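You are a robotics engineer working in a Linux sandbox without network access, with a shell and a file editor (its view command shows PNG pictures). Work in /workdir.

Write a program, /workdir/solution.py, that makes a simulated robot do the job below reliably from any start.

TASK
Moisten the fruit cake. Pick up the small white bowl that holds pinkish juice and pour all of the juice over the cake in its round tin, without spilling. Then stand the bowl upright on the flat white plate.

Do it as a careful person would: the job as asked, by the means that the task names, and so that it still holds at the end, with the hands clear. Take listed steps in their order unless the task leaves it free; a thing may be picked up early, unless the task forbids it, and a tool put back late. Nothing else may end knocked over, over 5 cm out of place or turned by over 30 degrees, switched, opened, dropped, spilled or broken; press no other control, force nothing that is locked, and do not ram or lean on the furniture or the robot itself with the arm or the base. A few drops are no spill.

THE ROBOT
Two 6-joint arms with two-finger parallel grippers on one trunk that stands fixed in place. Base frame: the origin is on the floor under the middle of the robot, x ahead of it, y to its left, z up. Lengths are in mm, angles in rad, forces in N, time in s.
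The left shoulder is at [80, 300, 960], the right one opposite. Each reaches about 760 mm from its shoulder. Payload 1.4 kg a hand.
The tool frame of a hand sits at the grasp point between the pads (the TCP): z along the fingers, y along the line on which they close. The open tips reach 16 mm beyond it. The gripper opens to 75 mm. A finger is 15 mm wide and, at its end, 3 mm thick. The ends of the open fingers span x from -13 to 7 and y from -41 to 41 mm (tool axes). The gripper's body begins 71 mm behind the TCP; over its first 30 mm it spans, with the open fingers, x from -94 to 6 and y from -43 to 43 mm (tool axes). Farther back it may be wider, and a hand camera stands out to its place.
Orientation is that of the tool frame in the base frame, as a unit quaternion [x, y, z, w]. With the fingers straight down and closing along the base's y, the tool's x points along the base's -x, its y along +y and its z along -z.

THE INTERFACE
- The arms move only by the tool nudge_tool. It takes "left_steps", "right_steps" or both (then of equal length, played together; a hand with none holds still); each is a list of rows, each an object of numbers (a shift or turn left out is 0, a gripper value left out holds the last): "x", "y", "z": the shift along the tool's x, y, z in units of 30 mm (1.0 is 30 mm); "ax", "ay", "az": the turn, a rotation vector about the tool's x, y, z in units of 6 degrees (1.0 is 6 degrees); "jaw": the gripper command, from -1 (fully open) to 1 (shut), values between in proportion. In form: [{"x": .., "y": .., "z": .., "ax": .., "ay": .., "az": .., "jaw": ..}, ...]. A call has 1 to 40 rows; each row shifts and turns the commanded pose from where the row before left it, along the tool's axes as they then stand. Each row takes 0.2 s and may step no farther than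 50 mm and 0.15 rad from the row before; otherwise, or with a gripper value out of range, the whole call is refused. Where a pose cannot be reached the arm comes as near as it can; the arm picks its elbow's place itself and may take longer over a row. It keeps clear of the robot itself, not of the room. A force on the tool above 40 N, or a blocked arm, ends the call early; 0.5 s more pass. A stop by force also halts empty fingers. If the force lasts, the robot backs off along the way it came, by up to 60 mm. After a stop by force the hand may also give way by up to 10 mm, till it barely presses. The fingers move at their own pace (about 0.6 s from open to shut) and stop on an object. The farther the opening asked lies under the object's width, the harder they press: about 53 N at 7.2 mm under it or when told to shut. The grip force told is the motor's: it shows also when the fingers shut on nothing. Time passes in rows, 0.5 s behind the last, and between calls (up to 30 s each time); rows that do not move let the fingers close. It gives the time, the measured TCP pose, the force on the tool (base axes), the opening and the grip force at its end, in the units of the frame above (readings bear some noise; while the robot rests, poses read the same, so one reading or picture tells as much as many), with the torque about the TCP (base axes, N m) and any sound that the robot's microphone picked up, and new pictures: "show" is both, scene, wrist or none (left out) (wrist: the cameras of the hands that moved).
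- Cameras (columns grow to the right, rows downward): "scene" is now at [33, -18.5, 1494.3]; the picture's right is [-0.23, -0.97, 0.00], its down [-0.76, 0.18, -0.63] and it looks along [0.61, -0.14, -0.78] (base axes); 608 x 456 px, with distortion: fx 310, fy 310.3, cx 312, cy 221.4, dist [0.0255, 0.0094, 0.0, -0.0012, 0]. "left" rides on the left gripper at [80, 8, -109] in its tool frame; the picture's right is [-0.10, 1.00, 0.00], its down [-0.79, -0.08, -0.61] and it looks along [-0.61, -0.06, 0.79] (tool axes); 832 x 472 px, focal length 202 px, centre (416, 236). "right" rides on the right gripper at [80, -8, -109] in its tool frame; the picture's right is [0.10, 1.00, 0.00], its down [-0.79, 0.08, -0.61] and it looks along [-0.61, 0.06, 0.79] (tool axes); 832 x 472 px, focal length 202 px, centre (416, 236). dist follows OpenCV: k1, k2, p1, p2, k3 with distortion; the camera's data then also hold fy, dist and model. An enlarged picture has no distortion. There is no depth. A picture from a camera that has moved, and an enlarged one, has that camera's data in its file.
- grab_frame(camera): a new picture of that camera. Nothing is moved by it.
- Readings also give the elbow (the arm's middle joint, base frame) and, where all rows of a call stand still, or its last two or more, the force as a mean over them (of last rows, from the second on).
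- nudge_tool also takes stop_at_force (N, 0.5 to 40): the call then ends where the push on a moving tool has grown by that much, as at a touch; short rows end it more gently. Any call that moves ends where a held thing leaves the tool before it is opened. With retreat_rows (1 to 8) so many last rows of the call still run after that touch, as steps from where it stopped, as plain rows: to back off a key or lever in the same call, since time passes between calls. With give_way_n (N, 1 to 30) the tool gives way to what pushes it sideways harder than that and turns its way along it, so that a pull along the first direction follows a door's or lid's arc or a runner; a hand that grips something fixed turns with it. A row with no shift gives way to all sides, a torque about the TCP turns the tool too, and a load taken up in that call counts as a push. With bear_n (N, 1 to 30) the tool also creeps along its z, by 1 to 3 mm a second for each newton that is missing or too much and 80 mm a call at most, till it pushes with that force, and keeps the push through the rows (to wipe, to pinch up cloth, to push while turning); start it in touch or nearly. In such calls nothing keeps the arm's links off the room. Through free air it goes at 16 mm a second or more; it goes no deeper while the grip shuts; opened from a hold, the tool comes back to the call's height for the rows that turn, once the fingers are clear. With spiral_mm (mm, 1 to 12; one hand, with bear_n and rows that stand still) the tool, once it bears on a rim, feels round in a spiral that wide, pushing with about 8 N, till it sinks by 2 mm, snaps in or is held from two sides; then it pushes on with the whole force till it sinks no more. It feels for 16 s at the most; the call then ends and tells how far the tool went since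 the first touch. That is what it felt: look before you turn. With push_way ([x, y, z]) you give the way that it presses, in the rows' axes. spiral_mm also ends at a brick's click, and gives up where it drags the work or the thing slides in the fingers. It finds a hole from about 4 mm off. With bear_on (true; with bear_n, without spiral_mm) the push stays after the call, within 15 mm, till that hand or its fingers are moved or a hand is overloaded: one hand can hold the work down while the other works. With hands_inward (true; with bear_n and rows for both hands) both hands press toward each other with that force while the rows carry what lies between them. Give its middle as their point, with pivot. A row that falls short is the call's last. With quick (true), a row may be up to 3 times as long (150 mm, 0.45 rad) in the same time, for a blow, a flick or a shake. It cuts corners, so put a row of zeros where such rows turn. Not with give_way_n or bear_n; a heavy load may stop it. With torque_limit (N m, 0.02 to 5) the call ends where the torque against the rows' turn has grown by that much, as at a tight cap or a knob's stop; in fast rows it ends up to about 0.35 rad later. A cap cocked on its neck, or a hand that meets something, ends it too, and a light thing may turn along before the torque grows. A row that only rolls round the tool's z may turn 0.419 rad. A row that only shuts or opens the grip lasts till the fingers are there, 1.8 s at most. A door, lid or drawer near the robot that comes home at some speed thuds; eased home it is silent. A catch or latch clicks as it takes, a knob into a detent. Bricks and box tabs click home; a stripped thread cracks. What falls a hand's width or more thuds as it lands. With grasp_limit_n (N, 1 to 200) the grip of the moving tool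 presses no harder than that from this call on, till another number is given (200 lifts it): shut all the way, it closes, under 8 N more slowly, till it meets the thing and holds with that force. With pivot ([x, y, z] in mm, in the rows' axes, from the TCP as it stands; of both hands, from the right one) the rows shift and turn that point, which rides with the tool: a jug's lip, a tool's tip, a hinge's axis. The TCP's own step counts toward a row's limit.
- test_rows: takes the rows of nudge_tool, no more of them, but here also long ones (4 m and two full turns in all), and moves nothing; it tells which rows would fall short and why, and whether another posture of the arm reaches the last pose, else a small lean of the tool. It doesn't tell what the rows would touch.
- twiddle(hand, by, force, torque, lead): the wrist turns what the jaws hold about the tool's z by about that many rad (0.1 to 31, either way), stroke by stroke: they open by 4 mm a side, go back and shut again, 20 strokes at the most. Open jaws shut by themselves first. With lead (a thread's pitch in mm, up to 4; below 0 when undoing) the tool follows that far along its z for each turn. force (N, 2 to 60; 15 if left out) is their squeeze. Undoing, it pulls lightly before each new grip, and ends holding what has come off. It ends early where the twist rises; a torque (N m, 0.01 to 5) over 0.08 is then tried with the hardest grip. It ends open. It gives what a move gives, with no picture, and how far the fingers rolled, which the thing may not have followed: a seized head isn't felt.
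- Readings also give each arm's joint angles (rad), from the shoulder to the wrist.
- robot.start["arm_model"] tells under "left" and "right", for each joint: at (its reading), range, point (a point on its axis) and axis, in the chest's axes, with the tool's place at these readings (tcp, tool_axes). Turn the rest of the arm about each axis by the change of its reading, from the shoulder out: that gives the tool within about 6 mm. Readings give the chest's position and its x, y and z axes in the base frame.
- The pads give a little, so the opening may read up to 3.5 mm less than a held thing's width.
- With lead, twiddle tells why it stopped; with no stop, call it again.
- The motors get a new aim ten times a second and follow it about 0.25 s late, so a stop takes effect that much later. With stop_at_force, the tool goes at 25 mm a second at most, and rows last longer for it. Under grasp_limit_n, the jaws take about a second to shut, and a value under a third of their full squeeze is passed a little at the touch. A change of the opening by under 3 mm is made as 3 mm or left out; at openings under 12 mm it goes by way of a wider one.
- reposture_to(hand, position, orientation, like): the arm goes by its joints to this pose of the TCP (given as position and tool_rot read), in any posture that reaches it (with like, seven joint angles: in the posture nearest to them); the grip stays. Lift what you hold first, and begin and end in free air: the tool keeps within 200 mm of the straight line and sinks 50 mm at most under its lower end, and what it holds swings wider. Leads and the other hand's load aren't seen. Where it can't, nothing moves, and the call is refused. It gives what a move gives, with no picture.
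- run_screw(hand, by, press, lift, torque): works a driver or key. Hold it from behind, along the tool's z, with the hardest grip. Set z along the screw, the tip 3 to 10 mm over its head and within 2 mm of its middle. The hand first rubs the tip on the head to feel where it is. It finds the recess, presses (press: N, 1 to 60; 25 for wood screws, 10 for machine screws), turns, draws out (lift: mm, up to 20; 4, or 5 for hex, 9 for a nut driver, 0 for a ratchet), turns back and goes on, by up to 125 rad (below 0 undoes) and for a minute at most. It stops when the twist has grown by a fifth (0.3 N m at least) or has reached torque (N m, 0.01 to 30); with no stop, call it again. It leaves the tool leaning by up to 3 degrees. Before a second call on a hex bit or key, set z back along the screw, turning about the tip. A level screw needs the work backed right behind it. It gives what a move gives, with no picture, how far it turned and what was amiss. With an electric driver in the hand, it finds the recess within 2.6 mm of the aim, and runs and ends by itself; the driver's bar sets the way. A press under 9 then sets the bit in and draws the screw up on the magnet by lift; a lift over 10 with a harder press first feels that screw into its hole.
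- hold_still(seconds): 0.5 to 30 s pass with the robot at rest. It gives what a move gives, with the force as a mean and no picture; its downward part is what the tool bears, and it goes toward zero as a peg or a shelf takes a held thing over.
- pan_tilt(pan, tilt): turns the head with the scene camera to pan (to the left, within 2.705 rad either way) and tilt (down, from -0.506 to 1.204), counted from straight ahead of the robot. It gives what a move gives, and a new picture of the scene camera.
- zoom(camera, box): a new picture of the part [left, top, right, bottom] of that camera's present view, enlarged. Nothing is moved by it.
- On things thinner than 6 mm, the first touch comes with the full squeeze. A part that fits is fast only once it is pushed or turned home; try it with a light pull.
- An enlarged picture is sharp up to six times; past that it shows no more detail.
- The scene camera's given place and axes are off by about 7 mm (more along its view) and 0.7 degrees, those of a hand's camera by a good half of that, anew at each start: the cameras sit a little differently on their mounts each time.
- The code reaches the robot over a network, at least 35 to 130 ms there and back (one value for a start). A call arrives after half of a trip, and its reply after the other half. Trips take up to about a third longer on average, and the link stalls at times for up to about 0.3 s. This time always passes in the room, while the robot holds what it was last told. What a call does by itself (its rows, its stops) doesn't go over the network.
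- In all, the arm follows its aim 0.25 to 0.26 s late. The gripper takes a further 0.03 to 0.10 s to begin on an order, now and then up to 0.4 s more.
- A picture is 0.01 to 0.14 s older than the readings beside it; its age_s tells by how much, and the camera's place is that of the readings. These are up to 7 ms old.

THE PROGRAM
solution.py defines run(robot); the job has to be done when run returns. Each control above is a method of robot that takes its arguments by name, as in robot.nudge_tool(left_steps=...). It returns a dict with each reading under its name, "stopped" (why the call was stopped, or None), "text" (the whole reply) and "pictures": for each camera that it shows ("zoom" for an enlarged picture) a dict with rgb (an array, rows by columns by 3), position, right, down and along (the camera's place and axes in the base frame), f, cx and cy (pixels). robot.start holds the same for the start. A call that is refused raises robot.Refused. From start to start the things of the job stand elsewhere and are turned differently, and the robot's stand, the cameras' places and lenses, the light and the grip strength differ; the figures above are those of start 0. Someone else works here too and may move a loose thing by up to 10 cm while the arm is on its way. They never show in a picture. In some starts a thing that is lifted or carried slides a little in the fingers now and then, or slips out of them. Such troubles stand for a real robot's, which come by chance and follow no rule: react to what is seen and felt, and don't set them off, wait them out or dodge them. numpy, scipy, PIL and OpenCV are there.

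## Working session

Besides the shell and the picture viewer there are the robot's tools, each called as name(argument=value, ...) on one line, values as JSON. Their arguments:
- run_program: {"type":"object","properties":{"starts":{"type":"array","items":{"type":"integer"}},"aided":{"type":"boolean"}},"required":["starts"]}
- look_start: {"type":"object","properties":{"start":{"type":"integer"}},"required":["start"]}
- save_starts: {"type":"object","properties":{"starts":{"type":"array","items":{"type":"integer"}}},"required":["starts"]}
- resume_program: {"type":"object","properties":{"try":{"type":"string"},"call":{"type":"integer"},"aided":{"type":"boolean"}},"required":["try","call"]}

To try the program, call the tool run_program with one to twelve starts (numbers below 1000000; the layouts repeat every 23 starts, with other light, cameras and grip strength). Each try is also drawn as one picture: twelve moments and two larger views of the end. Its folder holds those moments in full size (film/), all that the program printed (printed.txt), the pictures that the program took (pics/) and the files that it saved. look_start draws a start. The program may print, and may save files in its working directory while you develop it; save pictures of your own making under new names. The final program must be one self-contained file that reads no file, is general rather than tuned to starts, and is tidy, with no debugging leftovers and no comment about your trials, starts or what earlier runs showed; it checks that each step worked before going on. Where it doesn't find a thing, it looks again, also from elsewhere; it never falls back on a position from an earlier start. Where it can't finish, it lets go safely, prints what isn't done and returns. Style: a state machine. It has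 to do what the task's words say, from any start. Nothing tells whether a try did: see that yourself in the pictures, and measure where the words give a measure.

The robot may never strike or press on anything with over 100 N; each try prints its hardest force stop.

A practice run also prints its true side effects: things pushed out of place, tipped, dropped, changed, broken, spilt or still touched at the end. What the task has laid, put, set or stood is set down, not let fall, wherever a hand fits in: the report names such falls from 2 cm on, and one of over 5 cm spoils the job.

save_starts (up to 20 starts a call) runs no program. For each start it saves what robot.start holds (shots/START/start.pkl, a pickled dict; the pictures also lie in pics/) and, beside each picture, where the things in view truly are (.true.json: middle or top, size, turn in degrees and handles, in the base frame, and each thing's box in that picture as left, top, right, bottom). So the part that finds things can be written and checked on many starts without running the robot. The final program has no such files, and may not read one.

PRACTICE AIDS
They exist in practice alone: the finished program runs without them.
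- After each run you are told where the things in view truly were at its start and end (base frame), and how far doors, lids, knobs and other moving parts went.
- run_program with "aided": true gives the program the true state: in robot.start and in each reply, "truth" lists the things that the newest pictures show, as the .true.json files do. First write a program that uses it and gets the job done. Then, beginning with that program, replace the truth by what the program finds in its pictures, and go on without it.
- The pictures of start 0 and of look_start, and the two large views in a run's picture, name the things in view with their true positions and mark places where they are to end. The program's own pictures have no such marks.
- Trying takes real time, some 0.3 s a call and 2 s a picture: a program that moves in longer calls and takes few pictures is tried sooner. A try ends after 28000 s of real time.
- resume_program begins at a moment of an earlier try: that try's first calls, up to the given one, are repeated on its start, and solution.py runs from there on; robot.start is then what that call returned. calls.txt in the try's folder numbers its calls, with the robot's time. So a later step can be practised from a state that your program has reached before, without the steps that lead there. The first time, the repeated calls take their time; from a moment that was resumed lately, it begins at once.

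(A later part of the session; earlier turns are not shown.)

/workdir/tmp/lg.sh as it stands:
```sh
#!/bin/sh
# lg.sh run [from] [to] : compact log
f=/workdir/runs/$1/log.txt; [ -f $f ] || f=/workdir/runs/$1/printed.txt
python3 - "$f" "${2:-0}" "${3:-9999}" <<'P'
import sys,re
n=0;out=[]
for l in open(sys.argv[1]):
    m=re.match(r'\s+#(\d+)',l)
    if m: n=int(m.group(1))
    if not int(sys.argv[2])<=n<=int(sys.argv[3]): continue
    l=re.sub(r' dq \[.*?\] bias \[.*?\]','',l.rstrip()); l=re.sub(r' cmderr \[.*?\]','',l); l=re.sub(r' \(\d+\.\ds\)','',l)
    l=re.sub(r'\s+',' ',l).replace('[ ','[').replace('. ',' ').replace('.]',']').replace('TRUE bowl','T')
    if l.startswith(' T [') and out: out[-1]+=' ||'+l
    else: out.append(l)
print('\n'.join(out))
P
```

run_program(starts=[60,43,38,32,35,23,24,106], aided=true)

```text
start 60: the program ran to its end; ended at 200 s after 84 calls; force stops 0; side effects: spilled 4 ml or g; something was spilt; picture: runs/020_start60/film.png
truly, at the start (base frame, mm): small bowl middle [747.0, 37.0, 925.0], turned -21.0 degrees; cake tin middle [587.0, -247.0, 937.0], turned -102.0 degrees; plate top [508.0, 228.0, 906.0], turned -176.0 degrees; side plate middle [508.0, 228.0, 910.0], turned -176.0 degrees; teaspoon middle [530.0, 449.0, 906.0], turned -90.0 degrees; fruit cake middle [588.0, -247.0, 930.0]; top drawer middle [632.0, 450.0, 779.0], slid to 0.0 (shut 0.0, open 475.0); right middle cupboard door middle [434.0, -299.0, 511.0], turned to 0.0 degrees (shut 0.0, open 108.0); second drawer middle [632.0, 450.0, 635.0], slid to 0.0 (shut 0.0, open 475.0)
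truly, at the end (base frame, mm): small bowl middle [511.0, 233.0, 931.0], turned 39.0 degrees; cake tin middle [587.0, -247.0, 937.0], turned -102.0 degrees; plate top [508.0, 228.0, 906.0], turned -176.0 degrees; teaspoon middle [530.0, 449.0, 906.0], turned -90.0 degrees
truly, parts that move: top drawer slides from 0 (shut) to 475 (open) mm: 0 at the start, 0 to 0 on the way, 0 at the end; right middle cupboard door turns from 0 (shut) to 108 (open) degrees: 0 at the start, 0 to 0 on the way, 0 at the end; second drawer slides from 0 (shut) to 475 (open) mm: 0 at the start, 0 to 0 on the way, 0 at the end; left middle cupboard door turns from 0 (shut) to 108 (open) degrees: 0 at the start, 0 to 0 on the way, 0 at the end
Done: the juice is on the cake and the bowl stands on the plate.

start 43: the program ran to its end; ended at 145 s after 57 calls; force stops 0; side effects: none; picture: runs/020_start43/film.png
truly, at the start (base frame, mm): small bowl middle [725.0, 22.0, 925.0], turned 85.0 degrees; cake tin middle [504.0, -197.0, 937.0], turned 84.0 degrees; plate top [486.0, 210.0, 906.0], turned -98.0 degrees; side plate middle [486.0, 210.0, 910.0], turned -98.0 degrees; teaspoon middle [530.0, 449.0, 906.0], turned -90.0 degrees; fruit cake middle [503.0, -197.0, 930.0]; top drawer middle [632.0, 450.0, 779.0], slid to 0.0 (shut 0.0, open 475.0); right middle cupboard door middle [434.0, -299.0, 511.0], turned to 0.0 degrees (shut 0.0, open 108.0); second drawer middle [632.0, 450.0, 635.0], slid to 0.0 (shut 0.0, open 475.0)
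truly, at the end (base frame, mm): small bowl middle [506.0, 194.0, 931.0], turned 87.0 degrees; cake tin middle [504.0, -197.0, 937.0], turned 84.0 degrees; plate top [486.0, 210.0, 906.0], turned -98.0 degrees; teaspoon middle [530.0, 449.0, 906.0], turned -90.0 degrees
truly, parts that move: top drawer slides from 0 (shut) to 475 (open) mm: 0 at the start, 0 to 0 on the way, 0 at the end; right middle cupboard door turns from 0 (shut) to 108 (open) degrees: 0 at the start, 0 to 0 on the way, 0 at the end; second drawer slides from 0 (shut) to 475 (open) mm: 0 at the start, 0 to 0 on the way, 0 at the end
Done: the juice is on the cake and the bowl stands on the plate.

start 38: the program ran to its end; ended at 273 s after 119 calls; force stops 0; side effects: none; picture: runs/020_start38/film.png
truly, at the start (base frame, mm): small bowl middle [682.0, 58.0, 925.0], turned 28.0 degrees; cake tin middle [629.0, -195.0, 937.0], turned 180.0 degrees; plate top [530.0, 282.0, 906.0], turned -3.0 degrees; side plate middle [530.0, 282.0, 910.0], turned -3.0 degrees; fruit cake middle [629.0, -196.0, 930.0]; teaspoon middle [580.0, 499.0, 906.0], turned -90.0 degrees; right middle cupboard door middle [484.0, -249.0, 511.0], turned to 0.0 degrees (shut 0.0, open 108.0); top drawer middle [682.0, 500.0, 779.0], slid to 0.0 (shut 0.0, open 475.0)
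truly, at the end (base frame, mm): small bowl middle [542.0, 287.0, 931.0], turned 65.0 degrees; cake tin middle [629.0, -195.0, 937.0], turned 180.0 degrees; plate top [530.0, 282.0, 906.0], turned -3.0 degrees; teaspoon middle [580.0, 499.0, 906.0], turned -90.0 degrees; side plate middle [530.0, 282.0, 910.0], turned -3.0 degrees
truly, parts that move: right middle cupboard door turns from 0 (shut) to 108 (open) degrees: 0 at the start, 0 to 0 on the way, 0 at the end; top drawer slides from 0 (shut) to 475 (open) mm: 0 at the start, 0 to 0 on the way, 0 at the end; left middle cupboard door turns from 0 (shut) to 108 (open) degrees: 0 at the start, 0 to 0 on the way, 0 at the end; second drawer slides from 0 (shut) to 475 (open) mm: 0 at the start, 0 to 0 on the way, 0 at the end
Done: the juice is on the cake and the bowl stands on the plate.

start 32: the program ran to its end; ended at 210 s after 92 calls; force stops 0; side effects: none; picture: runs/020_start32/film.png
truly, at the start (base frame, mm): small bowl middle [668.0, 53.0, 925.0], turned -29.0 degrees; cake tin middle [620.0, -160.0, 937.0], turned 87.0 degrees; plate top [474.0, 284.0, 906.0], turned -75.0 degrees; side plate middle [474.0, 284.0, 910.0], turned -75.0 degrees; teaspoon middle [480.0, 499.0, 906.0], turned -90.0 degrees; fruit cake middle [619.0, -160.0, 930.0]; top drawer middle [582.0, 500.0, 779.0], slid to 0.0 (shut 0.0, open 475.0); right middle cupboard door middle [384.0, -249.0, 511.0], turned to 0.0 degrees (shut 0.0, open 108.0); second drawer middle [582.0, 500.0, 635.0], slid to 0.0 (shut 0.0, open 475.0); pastry brush middle [712.0, 205.0, 906.0], turned 4.0 degrees
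truly, at the end (base frame, mm): small bowl middle [476.0, 283.0, 931.0], turned 4.0 degrees; cake tin middle [620.0, -160.0, 937.0], turned 87.0 degrees; plate top [474.0, 284.0, 906.0], turned -75.0 degrees; teaspoon middle [480.0, 499.0, 906.0], turned -90.0 degrees; side plate middle [474.0, 284.0, 910.0], turned -75.0 degrees
truly, parts that move: top drawer slides from 0 (shut) to 475 (open) mm: 0 at the start, 0 to 0 on the way, 0 at the end; right middle cupboard door turns from 0 (shut) to 108 (open) degrees: 0 at the start, 0 to 0 on the way, 0 at the end; second drawer slides from 0 (shut) to 475 (open) mm: 0 at the start, 0 to 0 on the way, 0 at the end; left middle cupboard door turns from 0 (shut) to 108 (open) degrees: 0 at the start, 0 to 0 on the way, 0 at the end
Done: the juice is on the cake and the bowl stands on the plate.

start 35: the program ran to its end; ended at 131 s after 53 calls; force stops 0; side effects: none; picture: runs/020_start35/film.png
truly, at the start (base frame, mm): small bowl middle [662.0, 62.0, 925.0], turned -159.0 degrees; cake tin middle [598.0, -187.0, 937.0], turned -21.0 degrees; plate top [440.0, 134.0, 906.0], turned -8.0 degrees; side plate middle [440.0, 134.0, 910.0], turned -8.0 degrees; teaspoon middle [480.0, 499.0, 906.0], turned -90.0 degrees; fruit cake middle [598.0, -186.0, 930.0]; top drawer middle [582.0, 500.0, 779.0], slid to 0.0 (shut 0.0, open 475.0); right middle cupboard door middle [384.0, -249.0, 511.0], turned to 0.0 degrees (shut 0.0, open 108.0); second drawer middle [582.0, 500.0, 635.0], slid to 0.0 (shut 0.0, open 475.0); pastry brush middle [712.0, 205.0, 906.0], turned 4.0 degrees
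truly, at the end (base frame, mm): small bowl middle [447.0, 143.0, 931.0], turned -147.0 degrees; cake tin middle [598.0, -187.0, 937.0], turned -21.0 degrees; plate top [440.0, 134.0, 906.0], turned -8.0 degrees; teaspoon middle [480.0, 499.0, 906.0], turned -90.0 degrees
truly, parts that move: top drawer slides from 0 (shut) to 475 (open) mm: 0 at the start, 0 to 0 on the way, 0 at the end; right middle cupboard door turns from 0 (shut) to 108 (open) degrees: 0 at the start, 0 to 0 on the way, 0 at the end; second drawer slides from 0 (shut) to 475 (open) mm: 0 at the start, 0 to 0 on the way, 0 at the end; left middle cupboard door turns from 0 (shut) to 108 (open) degrees: 0 at the start, 0 to 0 on the way, 0 at the end
Done: the juice is on the cake and the bowl stands on the plate.

start 23: the program ran to its end; ended at 127 s after 52 calls; force stops 0; side effects: none; picture: runs/020_start23/film.png
truly, at the start (base frame, mm): small bowl middle [483.0, -22.0, 925.0], turned -94.0 degrees; cake tin middle [567.0, -279.0, 937.0], turned -58.0 degrees; plate top [427.0, 159.0, 906.0], turned 174.0 degrees; teaspoon middle [430.0, 399.0, 906.0], turned -90.0 degrees; side plate middle [427.0, 159.0, 910.0], turned 174.0 degrees; top drawer middle [532.0, 400.0, 779.0], slid to 0.0 (shut 0.0, open 475.0); fruit cake middle [568.0, -278.0, 930.0]; pastry brush middle [662.0, 105.0, 906.0], turned 4.0 degrees
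truly, at the end (base frame, mm): small bowl middle [432.0, 165.0, 931.0], turned -75.0 degrees; cake tin middle [567.0, -279.0, 937.0], turned -58.0 degrees; plate top [427.0, 159.0, 906.0], turned 174.0 degrees; teaspoon middle [430.0, 399.0, 906.0], turned -90.0 degrees
truly, parts that move: top drawer slides from 0 (shut) to 475 (open) mm: 0 at the start, 0 to 0 on the way, 0 at the end; second drawer slides from 0 (shut) to 475 (open) mm: 0 at the start, 0 to 0 on the way, 0 at the end
Done: the juice is on the cake and the bowl stands on the plate.

start 24: the program ran to its end; ended at 129 s after 53 calls; force stops 0; side effects: none; picture: runs/020_start24/film.png
truly, at the start (base frame, mm): small bowl middle [687.0, -17.0, 925.0], turned -28.0 degrees; cake tin middle [536.0, -279.0, 937.0], turned 84.0 degrees; plate top [448.0, 59.0, 906.0], turned 105.0 degrees; teaspoon middle [480.0, 399.0, 906.0], turned -90.0 degrees; fruit cake middle [535.0, -279.0, 930.0]; side plate middle [448.0, 59.0, 910.0], turned 105.0 degrees; top drawer middle [582.0, 400.0, 779.0], slid to 0.0 (shut 0.0, open 475.0); second drawer middle [582.0, 400.0, 635.0], slid to 0.0 (shut 0.0, open 475.0); right middle cupboard door middle [384.0, -349.0, 511.0], turned to 0.0 degrees (shut 0.0, open 108.0)
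truly, at the end (base frame, mm): small bowl middle [451.0, 65.0, 931.0], turned -11.0 degrees; cake tin middle [536.0, -279.0, 937.0], turned 84.0 degrees; plate top [448.0, 59.0, 906.0], turned 105.0 degrees; teaspoon middle [480.0, 399.0, 906.0], turned -90.0 degrees; fruit cake middle [535.0, -279.0, 930.0]
truly, parts that move: top drawer slides from 0 (shut) to 475 (open) mm: 0 at the start, 0 to 0 on the way, 0 at the end; second drawer slides from 0 (shut) to 475 (open) mm: 0 at the start, 0 to 0 on the way, 0 at the end; right middle cupboard door turns from 0 (shut) to 108 (open) degrees: 0 at the start, 0 to 0 on the way, 0 at the end
Done: the juice is on the cake and the bowl stands on the plate.

start 106: the program ran to its end; ended at 199 s after 80 calls; force stops 0; side effects: none; picture: runs/020_start106/film.png
truly, at the start (base frame, mm): small bowl middle [747.0, 37.0, 925.0], turned -21.0 degrees; cake tin middle [587.0, -247.0, 937.0], turned -102.0 degrees; plate top [508.0, 228.0, 906.0], turned -176.0 degrees; side plate middle [508.0, 228.0, 910.0], turned -176.0 degrees; teaspoon middle [530.0, 449.0, 906.0], turned -90.0 degrees; fruit cake middle [588.0, -247.0, 930.0]; top drawer middle [632.0, 450.0, 779.0], slid to 0.0 (shut 0.0, open 475.0); right middle cupboard door middle [434.0, -299.0, 511.0], turned to 0.0 degrees (shut 0.0, open 108.0); second drawer middle [632.0, 450.0, 635.0], slid to 0.0 (shut 0.0, open 475.0)
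truly, at the end (base frame, mm): small bowl middle [508.0, 237.0, 931.0], turned 53.0 degrees; cake tin middle [587.0, -247.0, 937.0], turned -102.0 degrees; plate top [508.0, 228.0, 906.0], turned -176.0 degrees; teaspoon middle [530.0, 449.0, 906.0], turned -90.0 degrees
truly, parts that move: top drawer slides from 0 (shut) to 475 (open) mm: 0 at the start, 0 to 0 on the way, 0 at the end; right middle cupboard door turns from 0 (shut) to 108 (open) degrees: 0 at the start, 0 to 0 on the way, 0 at the end; second drawer slides from 0 (shut) to 475 (open) mm: 0 at the start, 0 to 0 on the way, 0 at the end; left middle cupboard door turns from 0 (shut) to 108 (open) degrees: 0 at the start, 0 to 0 on the way, 0 at the end
Done: the juice is on the cake and the bowl stands on the plate.
```

```bash
cd /workdir; sh tmp/lg.sh 020_start60 8 38 | cut -c1-170; echo; sh tmp/lg.sh 020_start106 8 30 | cut -c1-170;  echo; sh tmp/lg.sh 020_start43 34 80 | cut -c1-170
```

```text
 #8 zoom {'camera': 'scene', 'box': [256, 140, 335, 199]} t=None
 seek_ring: R52 [758.6 54.4 942.5] off [11.7 -0.7 -10.1] tilt [0.2 -0.8] sup 1.00
 juice_share: 0.261 wall 1.00
== approach
 best_plan: left finger 1 lean 57 skew 12 yaw 205 pours False cost 9.79
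 #9 l 20r t=25.7 at [592.2 87 1043.8] spare 18 w 49.0 F 11
 #10 l 1r t=26.4 at [592.1 87 1043.9] spare 18 w 49.0 F 5
 seek_ring: R52 [743.3 50.9 916.2] off [-8.7 -3 -31.3] tilt [6.4 -1.3] sup 1.00
 twist [1.2 -6.4 0 ] 12.9 middle [756.5 48.2 947.5]
 best_plan: left finger 1 lean 63 skew 27 yaw 195 pours False cost 15.19
== aim
 #11 l 11r t=30.6 at [677.7 58.1 1024.3] spare 12 w 56.0 F 5
 #12 l 1r t=31.3 at [677.7 58 1024.4] spare 12 w 56.0 F 4
 seek_ring: R52 [764.2 43.6 944.9] off [7.7 -4.6 -2.6] tilt [1 0.1] sup 1.00
 twist [1.7 -7.3 0 ] 13.9 middle [765.6 43.8 947.5]
 best_plan: None
 best_plan: None
 best_plan: left finger 1 lean 63 skew 34 yaw 180 pours False cost 17.01
== take
 #13 l 16r t=36.0 at [705.1 49.7 944.5] spare 5 w 59.0 F 6
 #14 l 4r t=37.4 at [707.3 47.3 942.5] spare 5 w 59.0 F 9
 #15 l 2r t=38.3 at [707.8 47.3 941.5] spare 5 w 59.0 F 3
 #16 l 2r t=39.3 at [708 46.4 933.8] spare 3 w 59.0 F 5
 #17 l 2r t=40.2 at [708.2 46.1 937.5] spare 5 w 59.0 F 10 || T [744 39 927] tilt 8
 #18 l 6r t=45.4 at [707.1 45.4 936.9] spare 5 w 6.5 F 7 || T [737 59 932] tilt 35
 #19 l 6r t=47.1 at [707.2 45.4 937 ] spare 5 w 6.5 F 6 || T [737 58 932] tilt 35
== lift
 #20 l 21r t=51.9 at [691.2 44.4 968.7] spare 10 w 3.8 F 3 || T [723 50 941] tilt 25 | est [737.8 60.7 955.3] tilt 21
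 #21 l 12r t=54.9 at [645.9 57.5 1054.4] spare 28 w 3.8 F 3 || T [689 59 1042] tilt 27 | est [697.3 72.7 1032.6] tilt 21
== carry_to_counter
== set_down
 #22 l 12r t=57.8 at [513.2 -10.6 1061.8] spare 24 w 3.8 F 7 || T [556 -12 1038] tilt 7 | est [560.8 11.2 1037.2] tilt 1
 #23 l 9r t=60.2 at [514.7 -12.3 1005.4] spare 53 w 3.8 F 11 || T [557 -13 982] tilt 7 | est [562.3 9.5 980.6] tilt 1
 #24 l 4r t=61.5 at [514.7 -10.1 999.1] spare 56 w 3.6 F 5 || T [557 -12 976] tilt 6 | est [562.3 11.9 974.6] tilt 1
 #25 l 7r t=63.5 at [514.2 -9.6 974.2] spare 70 w 3.6 F 4 || T [557 -11 952] tilt 7 | est [562.1 12.5 949.1] tilt 1
 #26 l 2r t=64.5 at [514.4 -8.9 971 ] spare 72 w 3.6 F 1 || T [556 -10 949] tilt 7 | est [562.4 13.1 946.1] tilt 0
 #27 l 4r t=65.8 at [514.5 -10.2 967.5] spare 74 w 3.6 F 2 || T [557 -11 945] tilt 7 | est [562.7 11.8 942.8] tilt 1
 #28 l 2r t=66.8 at [514.7 -10.1 964.7] spare 76 w 3.6 F 2 || T [557 -11 943] tilt 7 | est [563 11.8 940.2] tilt 1
 #29 l 2r t=67.8 at [514.5 -10.1 961.6] spare 78 w 3.6 F 1 || T [557 -11 940] tilt 7 | est [562.8 11.7 937.1] tilt 1
 #30 l 2r t=68.7 at [514.5 -10.5 959.4] spare 79 w 3.6 F 1 || T [557 -11 938] tilt 7 | est [562.9 11.3 935 ] tilt 1
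 #31 l 2r t=69.7 at [514.8 -9.8 955.3] spare 81 w 3.6 F 0 || T [557 -11 934] tilt 7 | est [563.2 12 930.9] tilt 1
 #32 l 2r t=70.6 at [515 -10.2 949.8] spare 82 w 3.6 F 2 || T [557 -11 928] tilt 7 | est [563.3 11.7 925.3] tilt 1
 #33 l 2r t=71.6 at [516.3 -10.8 948.5] spare 84 w 3.6 F 2 || T [559 -12 927] tilt 8 | est [564.8 10.9 924.4] tilt 2
 #34 l 2r t=72.5 at [518.3 -11.9 947.5] spare 86 w 3.6 F 3 || T [561 -13 927] tilt 8 | est [567.1 9.7 923.7] tilt 2
 #35 l 2r t=73.5 at [519.4 -12.4 947.2] spare 86 w 3.6 F 1 || T [562 -14 928] tilt 9 | est [568.3 9.1 923.6] tilt 3
== let_go
 #36 l 6r t=75.5 at [520.6 -12.5 947.9] spare 86 w 43.6 F 2 || T [565 -17 925] tilt 0
 #37 l 13r t=78.6 at [511.5 -2.8 1023.3] spare 72 w 43.6 F 3
== survey
 #38 l 6r t=80.4 at [497.7 7.9 1051.8] spare 66 w 43.6 F 1

 #8 zoom {'camera': 'scene', 'box': [265, 152, 336, 205]} t=None
 seek_ring: R52 [746.4 40.7 937.9] off [15.4 -0.7 -14 ] tilt [1.1 0.1] sup 1.00
 juice_share: 0.251 wall 1.00
== approach
 best_plan: left finger 1 lean 57 skew 0 yaw 215 pours False cost 7.79
 #9 l 20r t=26.2 at [578.6 69.5 1043.3] spare 24 w 43.9 F 8
 #10 l 1r t=27.0 at [578.6 69.5 1043.3] spare 24 w 43.9 F 6
 seek_ring: R52 [744.6 52.4 915.9] off [10.4 12.3 -31.6] tilt [5.8 -1.2] sup 1.00
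 twist [1.3 -5.8 0 ] 13.8 middle [756.6 49.9 947.5]
 best_plan: left finger 1 lean 63 skew 20 yaw 200 pours False cost 14.30
== aim
 #11 l 11r t=31.3 at [681.8 55.7 1029.2] spare 10 w 53.1 F 7
 #12 l 4r t=32.6 at [683.9 55.6 1020.3] spare 12 w 53.1 F 12
 #13 l 1r t=33.4 at [683.9 55.4 1020.1] spare 12 w 53.1 F 3
 seek_ring: R52 [764.3 44 945.5] off [7.7 -6 -2 ] tilt [1.4 0.2] sup 1.00
 twist [2 -7 0] 13.9 middle [766.1 44.3 947.5]
 best_plan: None
 best_plan: left finger 1 lean 63 skew 40 yaw 180 pours False cost 18.88
== take
 #14 l 16r t=38.1 at [713.5 48.2 942 ] spare 5 w 61.1 F 1
 #15 l 2r t=39.1 at [713.1 47.1 939.6] spare 5 w 61.1 F 6
 #16 l 6r t=44.5 at [717.8 45.2 942.2] spare 4 w 4.3 F 1 || T [744 58 932] tilt 30
 #17 l 6r t=46.2 at [717.7 44.9 942.6] spare 4 w 3.6 F 3 || T [744 59 932] tilt 30
== lift
 #18 l 23r t=51.4 at [700.2 48.1 960.8] spare 13 w 7.6 F 7 || T [732 49 932] tilt 29 | est [745.8 67.7 948.4] tilt 24
 #19 l 4r t=52.8 at [701.5 47.5 974.5] spare 11 w 2.6 F 3 || T [741 58 950] tilt 18 | est [747.3 67 962.9] tilt 25
 #20 l 12r t=55.8 at [659.6 64.2 1057.7] spare 29 w 2.6 F 4 || T [705 74 1040] tilt 19 | est [711.2 82.7 1038.3] tilt 26
== carry_to_counter
== set_down
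 #21 l 14r t=59.1 at [511.1 -0.1 1072.3] spare 18 w 2.6 F 8 || T [556 5 1040] tilt 5 | est [559.5 21.2 1048 ] tilt 2
 #22 l 6r t=60.9 at [509.9 1.8 1067.3] spare 20 w 2.6 F 3 || T [555 7 1035] tilt 6 | est [558 23.6 1043 ] tilt 1
 #23 l 4r t=62.3 at [510.3 2.5 1058.9] spare 20 w 2.6 F 16 || T [554 8 1026] tilt 7 | est [558 24.8 1034.2] tilt 0
 #24 l 8r t=64.5 at [519.4 -7.1 997.6] spare 42 w 2.6 F 10 || T [564 0 964] tilt 7 | est [567.1 15.2 972.8] tilt 0
 #25 l 7r t=66.4 at [519.1 -6.7 968.7] spare 55 w 2.6 F 3 || T [563 0 935] tilt 7 | est [566.7 15.8 943.9] tilt 1
 #26 l 4r t=67.8 at [519.5 -7.5 962.7] spare 58 w 2.6 F 2 || T [564 -1 930] tilt 7 | est [567.2 14.9 938 ] tilt 0
 #27 l 2r t=68.8 at [520.5 -7.5 959.8] spare 60 w 2.6 F 4 || T [565 -1 927] tilt 7 | est [568.3 14.8 935.3] tilt 0
 #28 l 2r t=69.7 at [522.7 -8.7 958.4] spare 61 w 2.6 F 1 || T [567 -3 927] tilt 6 | est [570.7 13.5 934.2] tilt 1
 #29 l 2r t=70.7 at [524.2 -9.4 957.5] spare 62 w 2.6 F 1 || T [569 -3 927] tilt 6 | est [572.4 12.7 933.6] tilt 1
 #30 l 2r t=71.7 at [525.1 -10.5 957 ] spare 63 w 2.6 F 4 || T [570 -4 927] tilt 6 | est [573.5 11.6 933.4] tilt 2

 #34 l 1r t=102.0 at [355.1 208.2 1104.3] spare 196 w 4.8 F 4 || T [386 240 1102] tilt 12 | est [384.3 250.8 1085.2] tilt 2
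 seek_ring: R98 [489.6 214.4 920.3] off [-2.2 0.1 0.3] tilt [-0.4 0 ] sup 0.96
 twist [2.4 -2.2 0 ] 1.0 middle [488.3 214.5 920 ]
== set_down
 #35 l 9r t=105.2 at [451.1 173.1 1056.5] spare 188 w 4.8 F 5 || T [483 203 1054] tilt 14 | est [480 215.8 1037.1] tilt 2
 #36 l 4r t=106.6 at [459.6 171 1057.8] spare 186 w 4.8 F 7 || T [492 200 1055] tilt 15 | est [489.1 213 1037.7] tilt 1
 #37 l 7r t=108.6 at [461.9 170.6 1009.8] spare 221 w 4.8 F 3 || T [495 200 1008] tilt 16 | est [491.5 212.5 989.6] tilt 1
 #38 l 4r t=110.0 at [459.5 171.6 1002.8] spare 226 w 4.8 F 2 || T [492 201 1000] tilt 15 | est [488.9 213.5 982.4] tilt 1
 #39 l 1r t=110.9 at [459.5 171.6 1002.7] spare 226 w 4.8 F 2 || T [492 201 1000] tilt 15 | est [488.9 213.5 982.3] tilt 1
 still_there: True R98 off [0.3 -3.9 -5 ] flat [-6.8 -1.5 0 ] sup 0.80
 #40 l 7r t=113.2 at [460.5 171.7 973.3] spare 244 w 4.8 F 1 || T [493 201 971] tilt 15 | est [489.9 213.5 952.7] tilt 0
 #41 l 6r t=115.1 at [460.3 171.3 964.1] spare 249 w 4.8 F 0 || T [493 201 961] tilt 15 | est [489.7 213 943.4] tilt 0
 #42 l 4r t=116.5 at [460.5 171.5 961.2] spare 252 w 4.8 F 1 || T [493 201 958] tilt 15 | est [489.9 213.3 940.6] tilt 0
 #43 l 4r t=118.0 at [460.1 171.7 956.9] spare 254 w 4.8 F 2 || T [493 201 954] tilt 15 | est [489.4 213.5 936.3] tilt 0
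 #44 l 4r t=119.5 at [459.7 171.9 953.3] spare 257 w 4.8 F 2 || T [493 202 951] tilt 15 | est [489 213.7 932.6] tilt 0
 #45 l 4r t=120.9 at [459.3 172 949.4] spare 259 w 4.8 F 0 || T [492 202 947] tilt 15 | est [488.7 213.8 928.7] tilt 0
 #46 l 4r t=122.4 at [460.4 171.9 945.5] spare 261 w 4.8 F 1 || T [493 202 943] tilt 15 | est [489.8 213.7 924.8] tilt 0
 #47 l 4r t=123.8 at [459.4 172.3 941.7] spare 263 w 4.8 F 0 || T [492 202 939] tilt 15 | est [488.7 214.1 920.9] tilt 0
 #48 l 4r t=125.3 at [460.1 172.4 938.3] spare 266 w 4.8 F 1 || T [493 202 936] tilt 16 | est [489.6 214.1 917.6] tilt 1
 #49 l 4r t=126.7 at [462.2 171.5 938.1] spare 267 w 4.8 F 2 || T [495 202 936] tilt 16 | est [491.9 213.2 917.6] tilt 1
 #50 l 4r t=128.3 at [464.2 171.1 937.7] spare 269 w 4.8 F 2 || T [497 201 936] tilt 17 | est [494.2 212.6 917.4] tilt 2
 #51 l 4r t=129.8 at [465.5 170.9 937.3] spare 270 w 4.8 F 3 || T [499 201 936] tilt 18 | est [495.7 212.4 917.2] tilt 3
== let_go
 #52 l 6r t=132.0 at [465.5 171 936.8] spare 271 w 43.5 F 2 || T [506 194 931] tilt 0
 #53 l 14r t=135.4 at [450.3 177.7 1009.8] spare 245 w 43.5 F 3
== survey
 #54 l 8r t=137.7 at [425.7 185.3 1053.7] spare 227 w 43.5 F 3
 #55 l 15r t=141.3 at [267.5 562.6 1159.7] spare 189 w 74.5 F 2
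 #56 pan_tilt {'pan': 0.0, 'tilt': 0.85} t=142.4
 seek_ring: R118 [520.3 -193.4 955.2] off [-3.7 6.6 -19.8] tilt [-0.4 -0.5] sup 1.00
 find_plate: [492.6 214.3 920 ]
 #57 zoom {'camera': 'scene', 'box': [200, 197, 287, 262]} t=None
 seek_ring: R52 [520.6 199.8 943.4] off [26 -12.9 3.3] tilt [0.7 -0.7] sup 0.98
 juice_share: 0.000 wall 1.00
Done: the juice is on the cake and the bowl stands on the plate.
```

```bash
cd /workdir; ls; cat build.sh; wc -l src/*; cat src/a_head.py src/b_geom.py
```

```text
build.sh
old
pics
runs
shots
solution.py
src
src_v1
src_v2
start0
tmp
#!/bin/sh
# build.sh [dev]
cd /workdir
cat src/[a-f]_*.py > solution.py
if [ "$1" = dev ]; then cat tmp/dev.py >> solution.py; fi
if [ -n "$2" ]; then cat "$2" >> solution.py; fi
python3 -c "import ast;ast.parse(open('solution.py').read())" && wc -l solution.py
   43 src/a_head.py
  112 src/b_geom.py
  339 src/c_see.py
  175 src/d_arm.py
  314 src/e_plan.py
  360 src/f_job.py
 1343 total
"""Pour the juice of the small bowl over the fruit cake, then stand the bowl on the plate.

The bowl is wider than the jaws, so it is pinched by its wall. A planner picks the hand, the
grip and the turn of the bowl from the arms' kinematics. Where no single grip serves from the
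bowl over the cake to the plate, the bowl is stood on a bare spot of the counter and taken anew.
The head's camera finds the things; the hand's camera finds each again before it is acted on.
Lengths are in mm, angles in rad, poses are 4 x 4 matrices in the base frame.
"""
from collections import Counter
from contextlib import closing
from copy import copy
from dataclasses import dataclass, replace
from itertools import product

import cv2
import numpy as np
from numpy.linalg import inv, norm
from scipy.optimize import least_squares
from scipy.spatial import cKDTree
from scipy.spatial.transform import Rotation

rad = np.radians
UP = np.array([0.0, 0.0, 1.0])
LEVEL = np.array([1.0, 1.0, 0.0])

# The things. A bowl's frame sits in the middle of its rim, with the grip on its +x side.
COUNTER = 900.0
BOWL_RADIUS, BOWL_HEIGHT, BOWL_WALL, BOWL_FLARE = 52.0, 47.5, 3.2, rad(24)
BOWL_OUTLINE = ((53.0, 1.2), (53.4, -1.0), (51.4, -7.0), (49.0, -14.0), (46.0, -21.0),
                (42.0, -28.0), (37.0, -34.0), (31.0, -39.5), (22.0, -47.5))
TIN_RADIUS, TIN_TOP = 121.0, COUNTER + 75.0
CAKE_RADIUS, CAKE_TOP = 111.0, COUNTER + 48.0
PLATE_RADIUS, PLATE_TOP = 99.5, COUNTER + 20.0
WELL_RADIUS, WELL_TOP = 58.0, COUNTER + 6.0

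# The arms. Joint angles are counted alike for both arms, as for the right one.
SHOULDER = np.array([60.0, 300.0, 960.0])
SHOULDER_OFFSET, UPPER_ARM, FOREARM, FOREARM_BEND, WRIST = 20.0, 264.0, 252.24, 0.2402, 74.0
WRIST_TO_TCP = np.array([44.0, 0.0, 166.3])
JOINT_LOW = np.array([-2.5, -1.535, 0.035, -1.535, -1.535, -2.059])
JOINT_HIGH = np.array([2.5, 2.059, 3.054, 1.535, 1.535, 2.059])
FULL_OPENING = 75.0
FINGER_TIP = np.array([6.0, 0.0, 9.5])


# ---------------------------------------------------------------- poses and kinematics

def unit(vector):
    return vector / norm(vector, axis=-1, keepdims=True)


def apart(one, other):
    """The distance of points as seen from above."""
    return norm((one - other)[..., :2], axis=-1)


def turn(axis, angle):
    """Rotation matrices about an axis, for an angle or an array of angles."""
    vectors = np.asarray(angle, float)[..., None] * np.asarray(axis, float)
    matrices = Rotation.from_rotvec(vectors.reshape(-1, 3)).as_matrix()
    return matrices.reshape(vectors.shape[:-1] + (3, 3))


def rotation_vector(poses):
    return Rotation.from_matrix(poses[..., :3, :3]).as_rotvec()


def pose(position, rotation=np.eye(3)):
    position, rotation = np.asarray(position, float), np.asarray(rotation, float)
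    result = np.zeros(np.broadcast_shapes(position.shape[:-1], rotation.shape[:-2]) + (4, 4))
    result[..., :3, :3], result[..., :3, 3], result[..., 3, 3] = rotation, position, 1.0
    return result


def shifted(poses, shift):
    return pose(poses[..., :3, 3] + shift, poses[..., :3, :3])


def carried(poses, points):
    """Points (n, 3) that ride on the poses, in the poses' parent frame."""
    return points @ np.swapaxes(poses[..., :3, :3], -1, -2) + poses[..., None, :3, 3]


def righting(normal):
    """The smallest rotation that turns a direction upright."""
    axis = np.cross(normal, UP)
    size = norm(axis)
    return turn(axis / size, np.arctan2(size, normal[2])) if size > 1e-9 else np.eye(3)


def tilt_of(normal):
    return np.arccos(np.clip(normal[2], -1.0, 1.0))


def circle(radius, count):
    angles = np.arange(count) * 2 * np.pi / count
    return radius * np.c_[np.cos(angles), np.sin(angles), np.zeros(count)]


def disc(radius, step):
    """A level grid of points within a radius of the origin."""
    ticks = np.arange(-(radius // step), radius // step + 1) * step
    points = np.stack(np.meshgrid(ticks, ticks, [0.0]), -1).reshape(-1, 3)
    return points[norm(points, axis=1) <= radius]


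def interpolate(marks, known_marks, rows):
    return np.stack([np.interp(marks, known_marks, column) for column in rows.T], -1)


def joints_for(origin, tools):
    """Joint angles of the arm at `origin` for tool poses, and how much farther it could reach."""
    wrist = tools[..., :3, 3] - tools[..., :3, :3] @ WRIST_TO_TCP - origin
    swing = np.arctan2(wrist[..., 1], wrist[..., 0])
    cos, sin = np.cos(swing), np.sin(swing)

    def in_arm_plane(v):
        return cos * v[..., 0] + sin * v[..., 1], cos * v[..., 1] - sin * v[..., 0], v[..., 2]

    zx, zy, zz = in_arm_plane(tools[..., :3, 2])
    yx, yy, yz = in_arm_plane(tools[..., :3, 1])
    aside, pitch = np.arcsin(np.clip(zy, -1, 1)), np.arctan2(-zz, zx)
    ahead = np.hypot(wrist[..., 0], wrist[..., 1]) - SHOULDER_OFFSET - WRIST * np.cos(pitch)
    above = wrist[..., 2] + WRIST * np.sin(pitch)
    span = np.hypot(ahead, above)
    bend = np.arccos(np.clip((span**2 - UPPER_ARM**2 - FOREARM**2) / (2 * UPPER_ARM * FOREARM),
                             -1, 1))
    shoulder = np.arctan2(ahead, above) - np.arctan2(FOREARM * np.sin(bend),
                                                     UPPER_ARM + FOREARM * np.cos(bend))
    elbow = bend + FOREARM_BEND
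    flex = pitch - shoulder - elbow + np.pi / 2
    roll = np.arctan2(yx * np.sin(pitch) + yz * np.cos(pitch),
                      (yz * np.sin(pitch) - yx * np.cos(pitch)) * zy + yy * np.cos(aside))
    return np.stack([swing, shoulder, elbow, flex, aside, roll], -1), UPPER_ARM + FOREARM - span


def arm_points(origin, joints):
    """The places of the elbow and of the first wrist joint."""
    swing, shoulder, elbow = np.moveaxis(joints[..., :3], -1, 0)
    ahead = np.stack([np.cos(swing), np.sin(swing), np.zeros_like(swing)], -1)

    def link(length, angle):
        return length * (np.sin(angle)[..., None] * ahead + np.cos(angle)[..., None] * UP)

    middle = origin + SHOULDER_OFFSET * ahead + link(UPPER_ARM, shoulder)
    return middle, middle + link(FOREARM, shoulder + elbow - FOREARM_BEND)


def tool_for(origin, joints):
    """Tool poses for joint angles."""
    swing, shoulder, elbow, flex, aside, roll = np.moveaxis(joints, -1, 0)
    wrist = turn(UP, swing) @ turn([0, 1, 0], shoulder + elbow + flex - np.pi / 2)
    rotation = wrist @ turn(UP, aside) @ turn([1, 0, 0], roll) @ turn([0, 1, 0], np.pi / 2)
    return pose(arm_points(origin, joints)[1] + WRIST * wrist[..., 0] + rotation @ WRIST_TO_TCP,
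                rotation)
```

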